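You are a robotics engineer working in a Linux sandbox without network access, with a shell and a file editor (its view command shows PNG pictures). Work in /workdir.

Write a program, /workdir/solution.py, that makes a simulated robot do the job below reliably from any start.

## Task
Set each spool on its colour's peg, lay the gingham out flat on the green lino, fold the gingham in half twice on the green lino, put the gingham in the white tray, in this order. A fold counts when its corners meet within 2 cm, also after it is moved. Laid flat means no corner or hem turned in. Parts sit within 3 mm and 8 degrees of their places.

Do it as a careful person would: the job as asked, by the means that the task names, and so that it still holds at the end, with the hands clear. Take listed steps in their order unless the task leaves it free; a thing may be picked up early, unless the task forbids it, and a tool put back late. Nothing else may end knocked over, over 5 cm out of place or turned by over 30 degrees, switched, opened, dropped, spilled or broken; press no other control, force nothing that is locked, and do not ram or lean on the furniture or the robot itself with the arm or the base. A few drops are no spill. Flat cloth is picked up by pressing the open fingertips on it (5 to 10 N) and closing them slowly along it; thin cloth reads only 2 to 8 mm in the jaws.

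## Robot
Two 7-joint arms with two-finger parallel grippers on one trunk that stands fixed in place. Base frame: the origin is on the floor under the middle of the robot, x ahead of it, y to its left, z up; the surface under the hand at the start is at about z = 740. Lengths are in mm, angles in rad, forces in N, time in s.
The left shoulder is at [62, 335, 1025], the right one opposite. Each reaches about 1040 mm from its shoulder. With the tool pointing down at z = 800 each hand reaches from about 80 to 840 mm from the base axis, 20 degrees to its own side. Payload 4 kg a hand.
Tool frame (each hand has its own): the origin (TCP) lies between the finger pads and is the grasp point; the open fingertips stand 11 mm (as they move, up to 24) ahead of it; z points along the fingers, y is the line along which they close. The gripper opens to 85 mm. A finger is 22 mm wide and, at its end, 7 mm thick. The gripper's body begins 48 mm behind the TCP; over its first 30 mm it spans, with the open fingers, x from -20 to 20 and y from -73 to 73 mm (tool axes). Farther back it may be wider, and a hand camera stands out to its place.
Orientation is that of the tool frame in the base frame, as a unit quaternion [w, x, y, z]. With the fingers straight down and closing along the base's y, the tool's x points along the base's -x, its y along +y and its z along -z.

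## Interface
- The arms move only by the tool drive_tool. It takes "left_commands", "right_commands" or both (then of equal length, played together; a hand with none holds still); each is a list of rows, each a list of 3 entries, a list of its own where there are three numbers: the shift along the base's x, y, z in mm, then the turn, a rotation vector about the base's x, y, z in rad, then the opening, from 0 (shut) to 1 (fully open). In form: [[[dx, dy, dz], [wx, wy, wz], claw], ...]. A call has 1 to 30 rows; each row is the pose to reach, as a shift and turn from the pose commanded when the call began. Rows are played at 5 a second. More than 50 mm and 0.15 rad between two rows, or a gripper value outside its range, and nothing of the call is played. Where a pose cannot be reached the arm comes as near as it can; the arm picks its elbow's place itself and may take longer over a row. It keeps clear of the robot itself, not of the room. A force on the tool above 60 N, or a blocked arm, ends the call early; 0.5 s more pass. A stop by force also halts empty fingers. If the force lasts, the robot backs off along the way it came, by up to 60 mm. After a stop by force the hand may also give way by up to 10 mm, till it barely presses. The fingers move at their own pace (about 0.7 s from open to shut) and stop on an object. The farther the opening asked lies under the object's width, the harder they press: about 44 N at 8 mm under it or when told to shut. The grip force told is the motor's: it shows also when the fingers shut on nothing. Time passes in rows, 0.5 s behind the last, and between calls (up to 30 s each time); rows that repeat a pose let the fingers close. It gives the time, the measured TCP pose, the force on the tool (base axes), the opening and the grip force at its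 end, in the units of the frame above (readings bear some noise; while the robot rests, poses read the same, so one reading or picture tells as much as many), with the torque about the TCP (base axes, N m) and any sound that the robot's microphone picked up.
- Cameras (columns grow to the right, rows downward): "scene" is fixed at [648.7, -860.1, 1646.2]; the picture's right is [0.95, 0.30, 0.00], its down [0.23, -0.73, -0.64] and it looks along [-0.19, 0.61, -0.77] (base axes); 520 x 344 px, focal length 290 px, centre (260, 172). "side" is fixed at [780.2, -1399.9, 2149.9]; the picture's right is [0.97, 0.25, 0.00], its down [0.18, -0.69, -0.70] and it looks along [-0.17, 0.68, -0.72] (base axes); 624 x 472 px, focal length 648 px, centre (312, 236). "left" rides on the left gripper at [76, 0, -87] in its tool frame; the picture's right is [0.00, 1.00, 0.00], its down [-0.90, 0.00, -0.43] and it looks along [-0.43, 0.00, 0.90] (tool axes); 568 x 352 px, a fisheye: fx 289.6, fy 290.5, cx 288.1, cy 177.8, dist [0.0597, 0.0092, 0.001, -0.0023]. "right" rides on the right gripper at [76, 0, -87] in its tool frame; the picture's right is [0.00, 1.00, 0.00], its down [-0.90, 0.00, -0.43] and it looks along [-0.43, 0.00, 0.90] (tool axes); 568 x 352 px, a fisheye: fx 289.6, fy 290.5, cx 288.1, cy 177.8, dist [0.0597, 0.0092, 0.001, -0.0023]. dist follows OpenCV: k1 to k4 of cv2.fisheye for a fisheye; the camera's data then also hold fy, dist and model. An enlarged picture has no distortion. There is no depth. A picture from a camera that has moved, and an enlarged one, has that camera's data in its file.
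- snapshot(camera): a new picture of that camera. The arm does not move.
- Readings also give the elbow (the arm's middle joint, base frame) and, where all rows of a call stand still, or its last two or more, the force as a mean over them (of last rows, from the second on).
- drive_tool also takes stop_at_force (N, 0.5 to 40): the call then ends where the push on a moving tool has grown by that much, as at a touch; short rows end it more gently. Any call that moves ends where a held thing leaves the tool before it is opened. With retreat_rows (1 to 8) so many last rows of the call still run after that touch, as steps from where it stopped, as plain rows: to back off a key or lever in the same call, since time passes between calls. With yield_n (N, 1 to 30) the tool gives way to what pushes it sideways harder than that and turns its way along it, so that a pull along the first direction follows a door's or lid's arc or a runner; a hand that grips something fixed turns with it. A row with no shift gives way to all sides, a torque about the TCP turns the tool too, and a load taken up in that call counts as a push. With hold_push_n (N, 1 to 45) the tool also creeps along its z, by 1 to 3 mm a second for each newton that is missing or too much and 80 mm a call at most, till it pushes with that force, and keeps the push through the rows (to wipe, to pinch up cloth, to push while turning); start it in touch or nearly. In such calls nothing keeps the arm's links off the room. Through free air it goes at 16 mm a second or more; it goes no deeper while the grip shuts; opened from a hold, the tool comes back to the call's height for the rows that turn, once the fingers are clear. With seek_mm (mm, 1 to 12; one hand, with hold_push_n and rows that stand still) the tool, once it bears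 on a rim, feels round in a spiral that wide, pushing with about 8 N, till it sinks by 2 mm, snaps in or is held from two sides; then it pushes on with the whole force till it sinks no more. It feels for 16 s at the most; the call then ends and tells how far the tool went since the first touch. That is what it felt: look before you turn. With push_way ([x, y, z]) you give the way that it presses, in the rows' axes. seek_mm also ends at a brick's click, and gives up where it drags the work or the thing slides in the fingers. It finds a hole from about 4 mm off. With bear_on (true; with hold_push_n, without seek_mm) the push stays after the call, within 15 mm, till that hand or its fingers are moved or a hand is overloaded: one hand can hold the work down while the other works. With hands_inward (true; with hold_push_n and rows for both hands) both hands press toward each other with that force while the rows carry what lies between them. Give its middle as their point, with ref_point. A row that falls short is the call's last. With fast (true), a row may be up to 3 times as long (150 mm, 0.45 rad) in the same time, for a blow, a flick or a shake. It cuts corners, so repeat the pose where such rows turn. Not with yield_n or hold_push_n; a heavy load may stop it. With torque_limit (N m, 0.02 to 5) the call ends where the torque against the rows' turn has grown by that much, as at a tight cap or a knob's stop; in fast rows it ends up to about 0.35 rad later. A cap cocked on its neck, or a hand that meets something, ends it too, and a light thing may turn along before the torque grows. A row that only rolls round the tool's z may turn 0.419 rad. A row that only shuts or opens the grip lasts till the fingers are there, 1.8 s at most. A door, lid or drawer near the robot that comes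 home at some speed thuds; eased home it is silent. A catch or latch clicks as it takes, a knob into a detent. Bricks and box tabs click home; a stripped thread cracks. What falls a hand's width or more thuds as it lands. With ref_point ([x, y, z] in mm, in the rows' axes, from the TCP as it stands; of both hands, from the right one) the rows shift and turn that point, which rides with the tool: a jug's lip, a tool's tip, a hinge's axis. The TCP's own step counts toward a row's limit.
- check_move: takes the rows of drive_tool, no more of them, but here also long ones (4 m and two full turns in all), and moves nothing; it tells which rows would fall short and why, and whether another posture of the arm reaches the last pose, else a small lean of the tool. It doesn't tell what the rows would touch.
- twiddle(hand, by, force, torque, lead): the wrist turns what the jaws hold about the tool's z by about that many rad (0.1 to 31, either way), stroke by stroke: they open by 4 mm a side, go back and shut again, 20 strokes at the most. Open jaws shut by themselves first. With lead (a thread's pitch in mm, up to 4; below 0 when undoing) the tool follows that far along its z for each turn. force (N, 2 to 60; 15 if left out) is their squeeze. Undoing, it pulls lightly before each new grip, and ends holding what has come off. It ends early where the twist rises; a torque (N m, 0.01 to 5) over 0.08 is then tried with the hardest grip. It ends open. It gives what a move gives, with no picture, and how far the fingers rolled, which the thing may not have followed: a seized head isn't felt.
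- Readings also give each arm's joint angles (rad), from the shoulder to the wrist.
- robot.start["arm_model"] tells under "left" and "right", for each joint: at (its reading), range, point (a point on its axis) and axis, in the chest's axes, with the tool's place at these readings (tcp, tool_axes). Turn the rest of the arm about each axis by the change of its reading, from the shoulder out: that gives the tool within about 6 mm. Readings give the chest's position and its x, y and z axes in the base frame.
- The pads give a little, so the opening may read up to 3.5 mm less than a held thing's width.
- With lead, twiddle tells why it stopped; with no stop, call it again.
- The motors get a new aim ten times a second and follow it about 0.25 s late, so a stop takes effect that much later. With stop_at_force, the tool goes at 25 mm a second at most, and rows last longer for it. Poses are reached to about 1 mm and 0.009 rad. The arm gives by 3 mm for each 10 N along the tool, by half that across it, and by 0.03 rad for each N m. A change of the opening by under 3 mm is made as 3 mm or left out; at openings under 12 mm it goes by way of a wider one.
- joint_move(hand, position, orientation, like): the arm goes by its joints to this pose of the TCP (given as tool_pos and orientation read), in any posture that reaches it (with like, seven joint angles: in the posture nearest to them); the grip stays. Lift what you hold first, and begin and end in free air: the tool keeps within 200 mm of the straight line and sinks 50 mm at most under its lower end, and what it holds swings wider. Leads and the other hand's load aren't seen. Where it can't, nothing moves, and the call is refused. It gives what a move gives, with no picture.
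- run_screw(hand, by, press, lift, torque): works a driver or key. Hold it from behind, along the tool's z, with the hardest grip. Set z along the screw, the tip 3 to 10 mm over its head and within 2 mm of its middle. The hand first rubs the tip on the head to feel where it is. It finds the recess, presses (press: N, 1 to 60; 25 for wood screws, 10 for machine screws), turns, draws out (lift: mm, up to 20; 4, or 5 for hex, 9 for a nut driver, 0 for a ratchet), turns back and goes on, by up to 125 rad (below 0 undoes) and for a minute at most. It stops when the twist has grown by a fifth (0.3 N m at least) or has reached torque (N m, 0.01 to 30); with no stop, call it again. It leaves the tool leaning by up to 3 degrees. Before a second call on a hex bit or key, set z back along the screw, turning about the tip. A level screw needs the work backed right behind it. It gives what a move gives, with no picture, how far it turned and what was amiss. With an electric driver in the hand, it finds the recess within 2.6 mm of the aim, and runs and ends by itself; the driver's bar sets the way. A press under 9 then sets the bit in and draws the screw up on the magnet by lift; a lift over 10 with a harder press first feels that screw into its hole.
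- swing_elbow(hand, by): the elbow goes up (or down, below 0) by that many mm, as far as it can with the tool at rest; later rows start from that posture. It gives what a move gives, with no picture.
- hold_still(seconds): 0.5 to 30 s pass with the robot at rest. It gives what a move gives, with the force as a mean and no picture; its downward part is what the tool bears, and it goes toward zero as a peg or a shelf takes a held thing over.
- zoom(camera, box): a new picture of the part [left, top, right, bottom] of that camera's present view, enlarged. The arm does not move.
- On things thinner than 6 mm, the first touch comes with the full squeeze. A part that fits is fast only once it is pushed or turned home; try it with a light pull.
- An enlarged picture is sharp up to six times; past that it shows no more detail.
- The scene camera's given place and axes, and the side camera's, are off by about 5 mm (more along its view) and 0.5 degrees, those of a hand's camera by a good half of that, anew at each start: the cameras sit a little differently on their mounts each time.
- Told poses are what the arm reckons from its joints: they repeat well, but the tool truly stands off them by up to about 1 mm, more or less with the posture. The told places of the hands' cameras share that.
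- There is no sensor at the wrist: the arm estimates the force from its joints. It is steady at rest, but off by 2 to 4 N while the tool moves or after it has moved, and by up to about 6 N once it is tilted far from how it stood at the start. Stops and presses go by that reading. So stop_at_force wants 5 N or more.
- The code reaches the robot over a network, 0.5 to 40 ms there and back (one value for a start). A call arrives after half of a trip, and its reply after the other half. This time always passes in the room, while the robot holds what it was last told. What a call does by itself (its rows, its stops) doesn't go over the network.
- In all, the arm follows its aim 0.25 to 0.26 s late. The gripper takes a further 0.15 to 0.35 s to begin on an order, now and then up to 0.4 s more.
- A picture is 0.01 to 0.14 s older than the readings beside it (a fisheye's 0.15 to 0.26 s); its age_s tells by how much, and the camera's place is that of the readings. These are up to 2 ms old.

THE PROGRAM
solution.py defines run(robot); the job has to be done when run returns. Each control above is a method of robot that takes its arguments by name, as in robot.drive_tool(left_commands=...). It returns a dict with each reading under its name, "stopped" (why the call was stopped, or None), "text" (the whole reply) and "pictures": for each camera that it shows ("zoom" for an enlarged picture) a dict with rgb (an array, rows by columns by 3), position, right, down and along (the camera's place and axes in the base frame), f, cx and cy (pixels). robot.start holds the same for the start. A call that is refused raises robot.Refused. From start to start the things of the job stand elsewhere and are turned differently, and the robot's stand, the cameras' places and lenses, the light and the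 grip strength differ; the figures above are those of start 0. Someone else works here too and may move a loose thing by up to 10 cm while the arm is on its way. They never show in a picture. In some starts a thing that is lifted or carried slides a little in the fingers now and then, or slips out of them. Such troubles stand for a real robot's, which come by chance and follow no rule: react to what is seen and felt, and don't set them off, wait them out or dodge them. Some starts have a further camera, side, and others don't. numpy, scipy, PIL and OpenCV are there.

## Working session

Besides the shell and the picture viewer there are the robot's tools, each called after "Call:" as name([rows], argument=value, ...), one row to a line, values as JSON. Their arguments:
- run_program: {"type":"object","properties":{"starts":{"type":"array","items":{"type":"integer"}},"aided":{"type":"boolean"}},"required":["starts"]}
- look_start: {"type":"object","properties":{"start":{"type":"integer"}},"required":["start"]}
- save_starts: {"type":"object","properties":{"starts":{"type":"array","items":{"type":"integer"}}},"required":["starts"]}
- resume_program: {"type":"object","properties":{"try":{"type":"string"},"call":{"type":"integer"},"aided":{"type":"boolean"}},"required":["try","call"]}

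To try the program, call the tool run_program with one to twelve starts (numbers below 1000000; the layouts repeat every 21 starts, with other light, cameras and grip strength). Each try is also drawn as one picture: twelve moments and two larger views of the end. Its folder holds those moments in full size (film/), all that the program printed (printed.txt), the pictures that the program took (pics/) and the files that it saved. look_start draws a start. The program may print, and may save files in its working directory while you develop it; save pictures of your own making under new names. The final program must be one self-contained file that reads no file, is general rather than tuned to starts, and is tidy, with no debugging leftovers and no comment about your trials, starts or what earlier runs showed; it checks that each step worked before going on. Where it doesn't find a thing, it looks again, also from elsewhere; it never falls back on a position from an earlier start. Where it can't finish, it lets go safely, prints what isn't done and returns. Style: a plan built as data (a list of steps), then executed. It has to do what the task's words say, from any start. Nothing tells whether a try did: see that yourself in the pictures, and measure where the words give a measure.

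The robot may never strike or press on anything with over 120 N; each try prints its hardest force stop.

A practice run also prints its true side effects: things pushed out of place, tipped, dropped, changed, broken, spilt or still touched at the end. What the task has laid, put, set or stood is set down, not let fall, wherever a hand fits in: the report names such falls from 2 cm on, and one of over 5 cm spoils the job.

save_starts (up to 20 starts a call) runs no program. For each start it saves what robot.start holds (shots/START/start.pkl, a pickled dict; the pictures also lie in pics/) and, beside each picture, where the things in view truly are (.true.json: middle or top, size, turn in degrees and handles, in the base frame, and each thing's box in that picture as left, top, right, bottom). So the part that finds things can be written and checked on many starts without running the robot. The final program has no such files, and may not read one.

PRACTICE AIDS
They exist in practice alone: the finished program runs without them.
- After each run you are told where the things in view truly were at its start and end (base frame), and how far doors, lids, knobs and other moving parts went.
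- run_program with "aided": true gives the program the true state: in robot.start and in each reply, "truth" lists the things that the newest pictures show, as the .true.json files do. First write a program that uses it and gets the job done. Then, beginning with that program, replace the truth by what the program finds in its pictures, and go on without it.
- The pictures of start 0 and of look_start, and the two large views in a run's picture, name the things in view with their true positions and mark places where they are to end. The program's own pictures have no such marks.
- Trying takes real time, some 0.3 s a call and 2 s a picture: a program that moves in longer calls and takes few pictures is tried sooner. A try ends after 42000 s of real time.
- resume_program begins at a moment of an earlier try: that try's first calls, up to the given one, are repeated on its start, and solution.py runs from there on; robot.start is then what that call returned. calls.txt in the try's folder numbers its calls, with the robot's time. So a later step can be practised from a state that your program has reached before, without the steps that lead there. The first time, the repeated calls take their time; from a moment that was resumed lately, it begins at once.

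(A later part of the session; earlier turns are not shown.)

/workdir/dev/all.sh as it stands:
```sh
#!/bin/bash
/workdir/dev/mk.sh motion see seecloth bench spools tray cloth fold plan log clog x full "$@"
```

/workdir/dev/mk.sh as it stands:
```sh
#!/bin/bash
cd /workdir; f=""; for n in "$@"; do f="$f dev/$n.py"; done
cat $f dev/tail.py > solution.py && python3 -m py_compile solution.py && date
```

```bash
cd /workdir; dev/all.sh e43; python3 -c "import solution"
```

```text
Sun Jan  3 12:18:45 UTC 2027Traceback (most recent call last):
  File "<string>", line 1, in <module>
    import solution
  File "/workdir/solution.py", line 1890, in <module>
    RUN=int(os.getcwd().split('/')[-1][:3])
ValueError: invalid literal for int() with base 10: 'wor'
```

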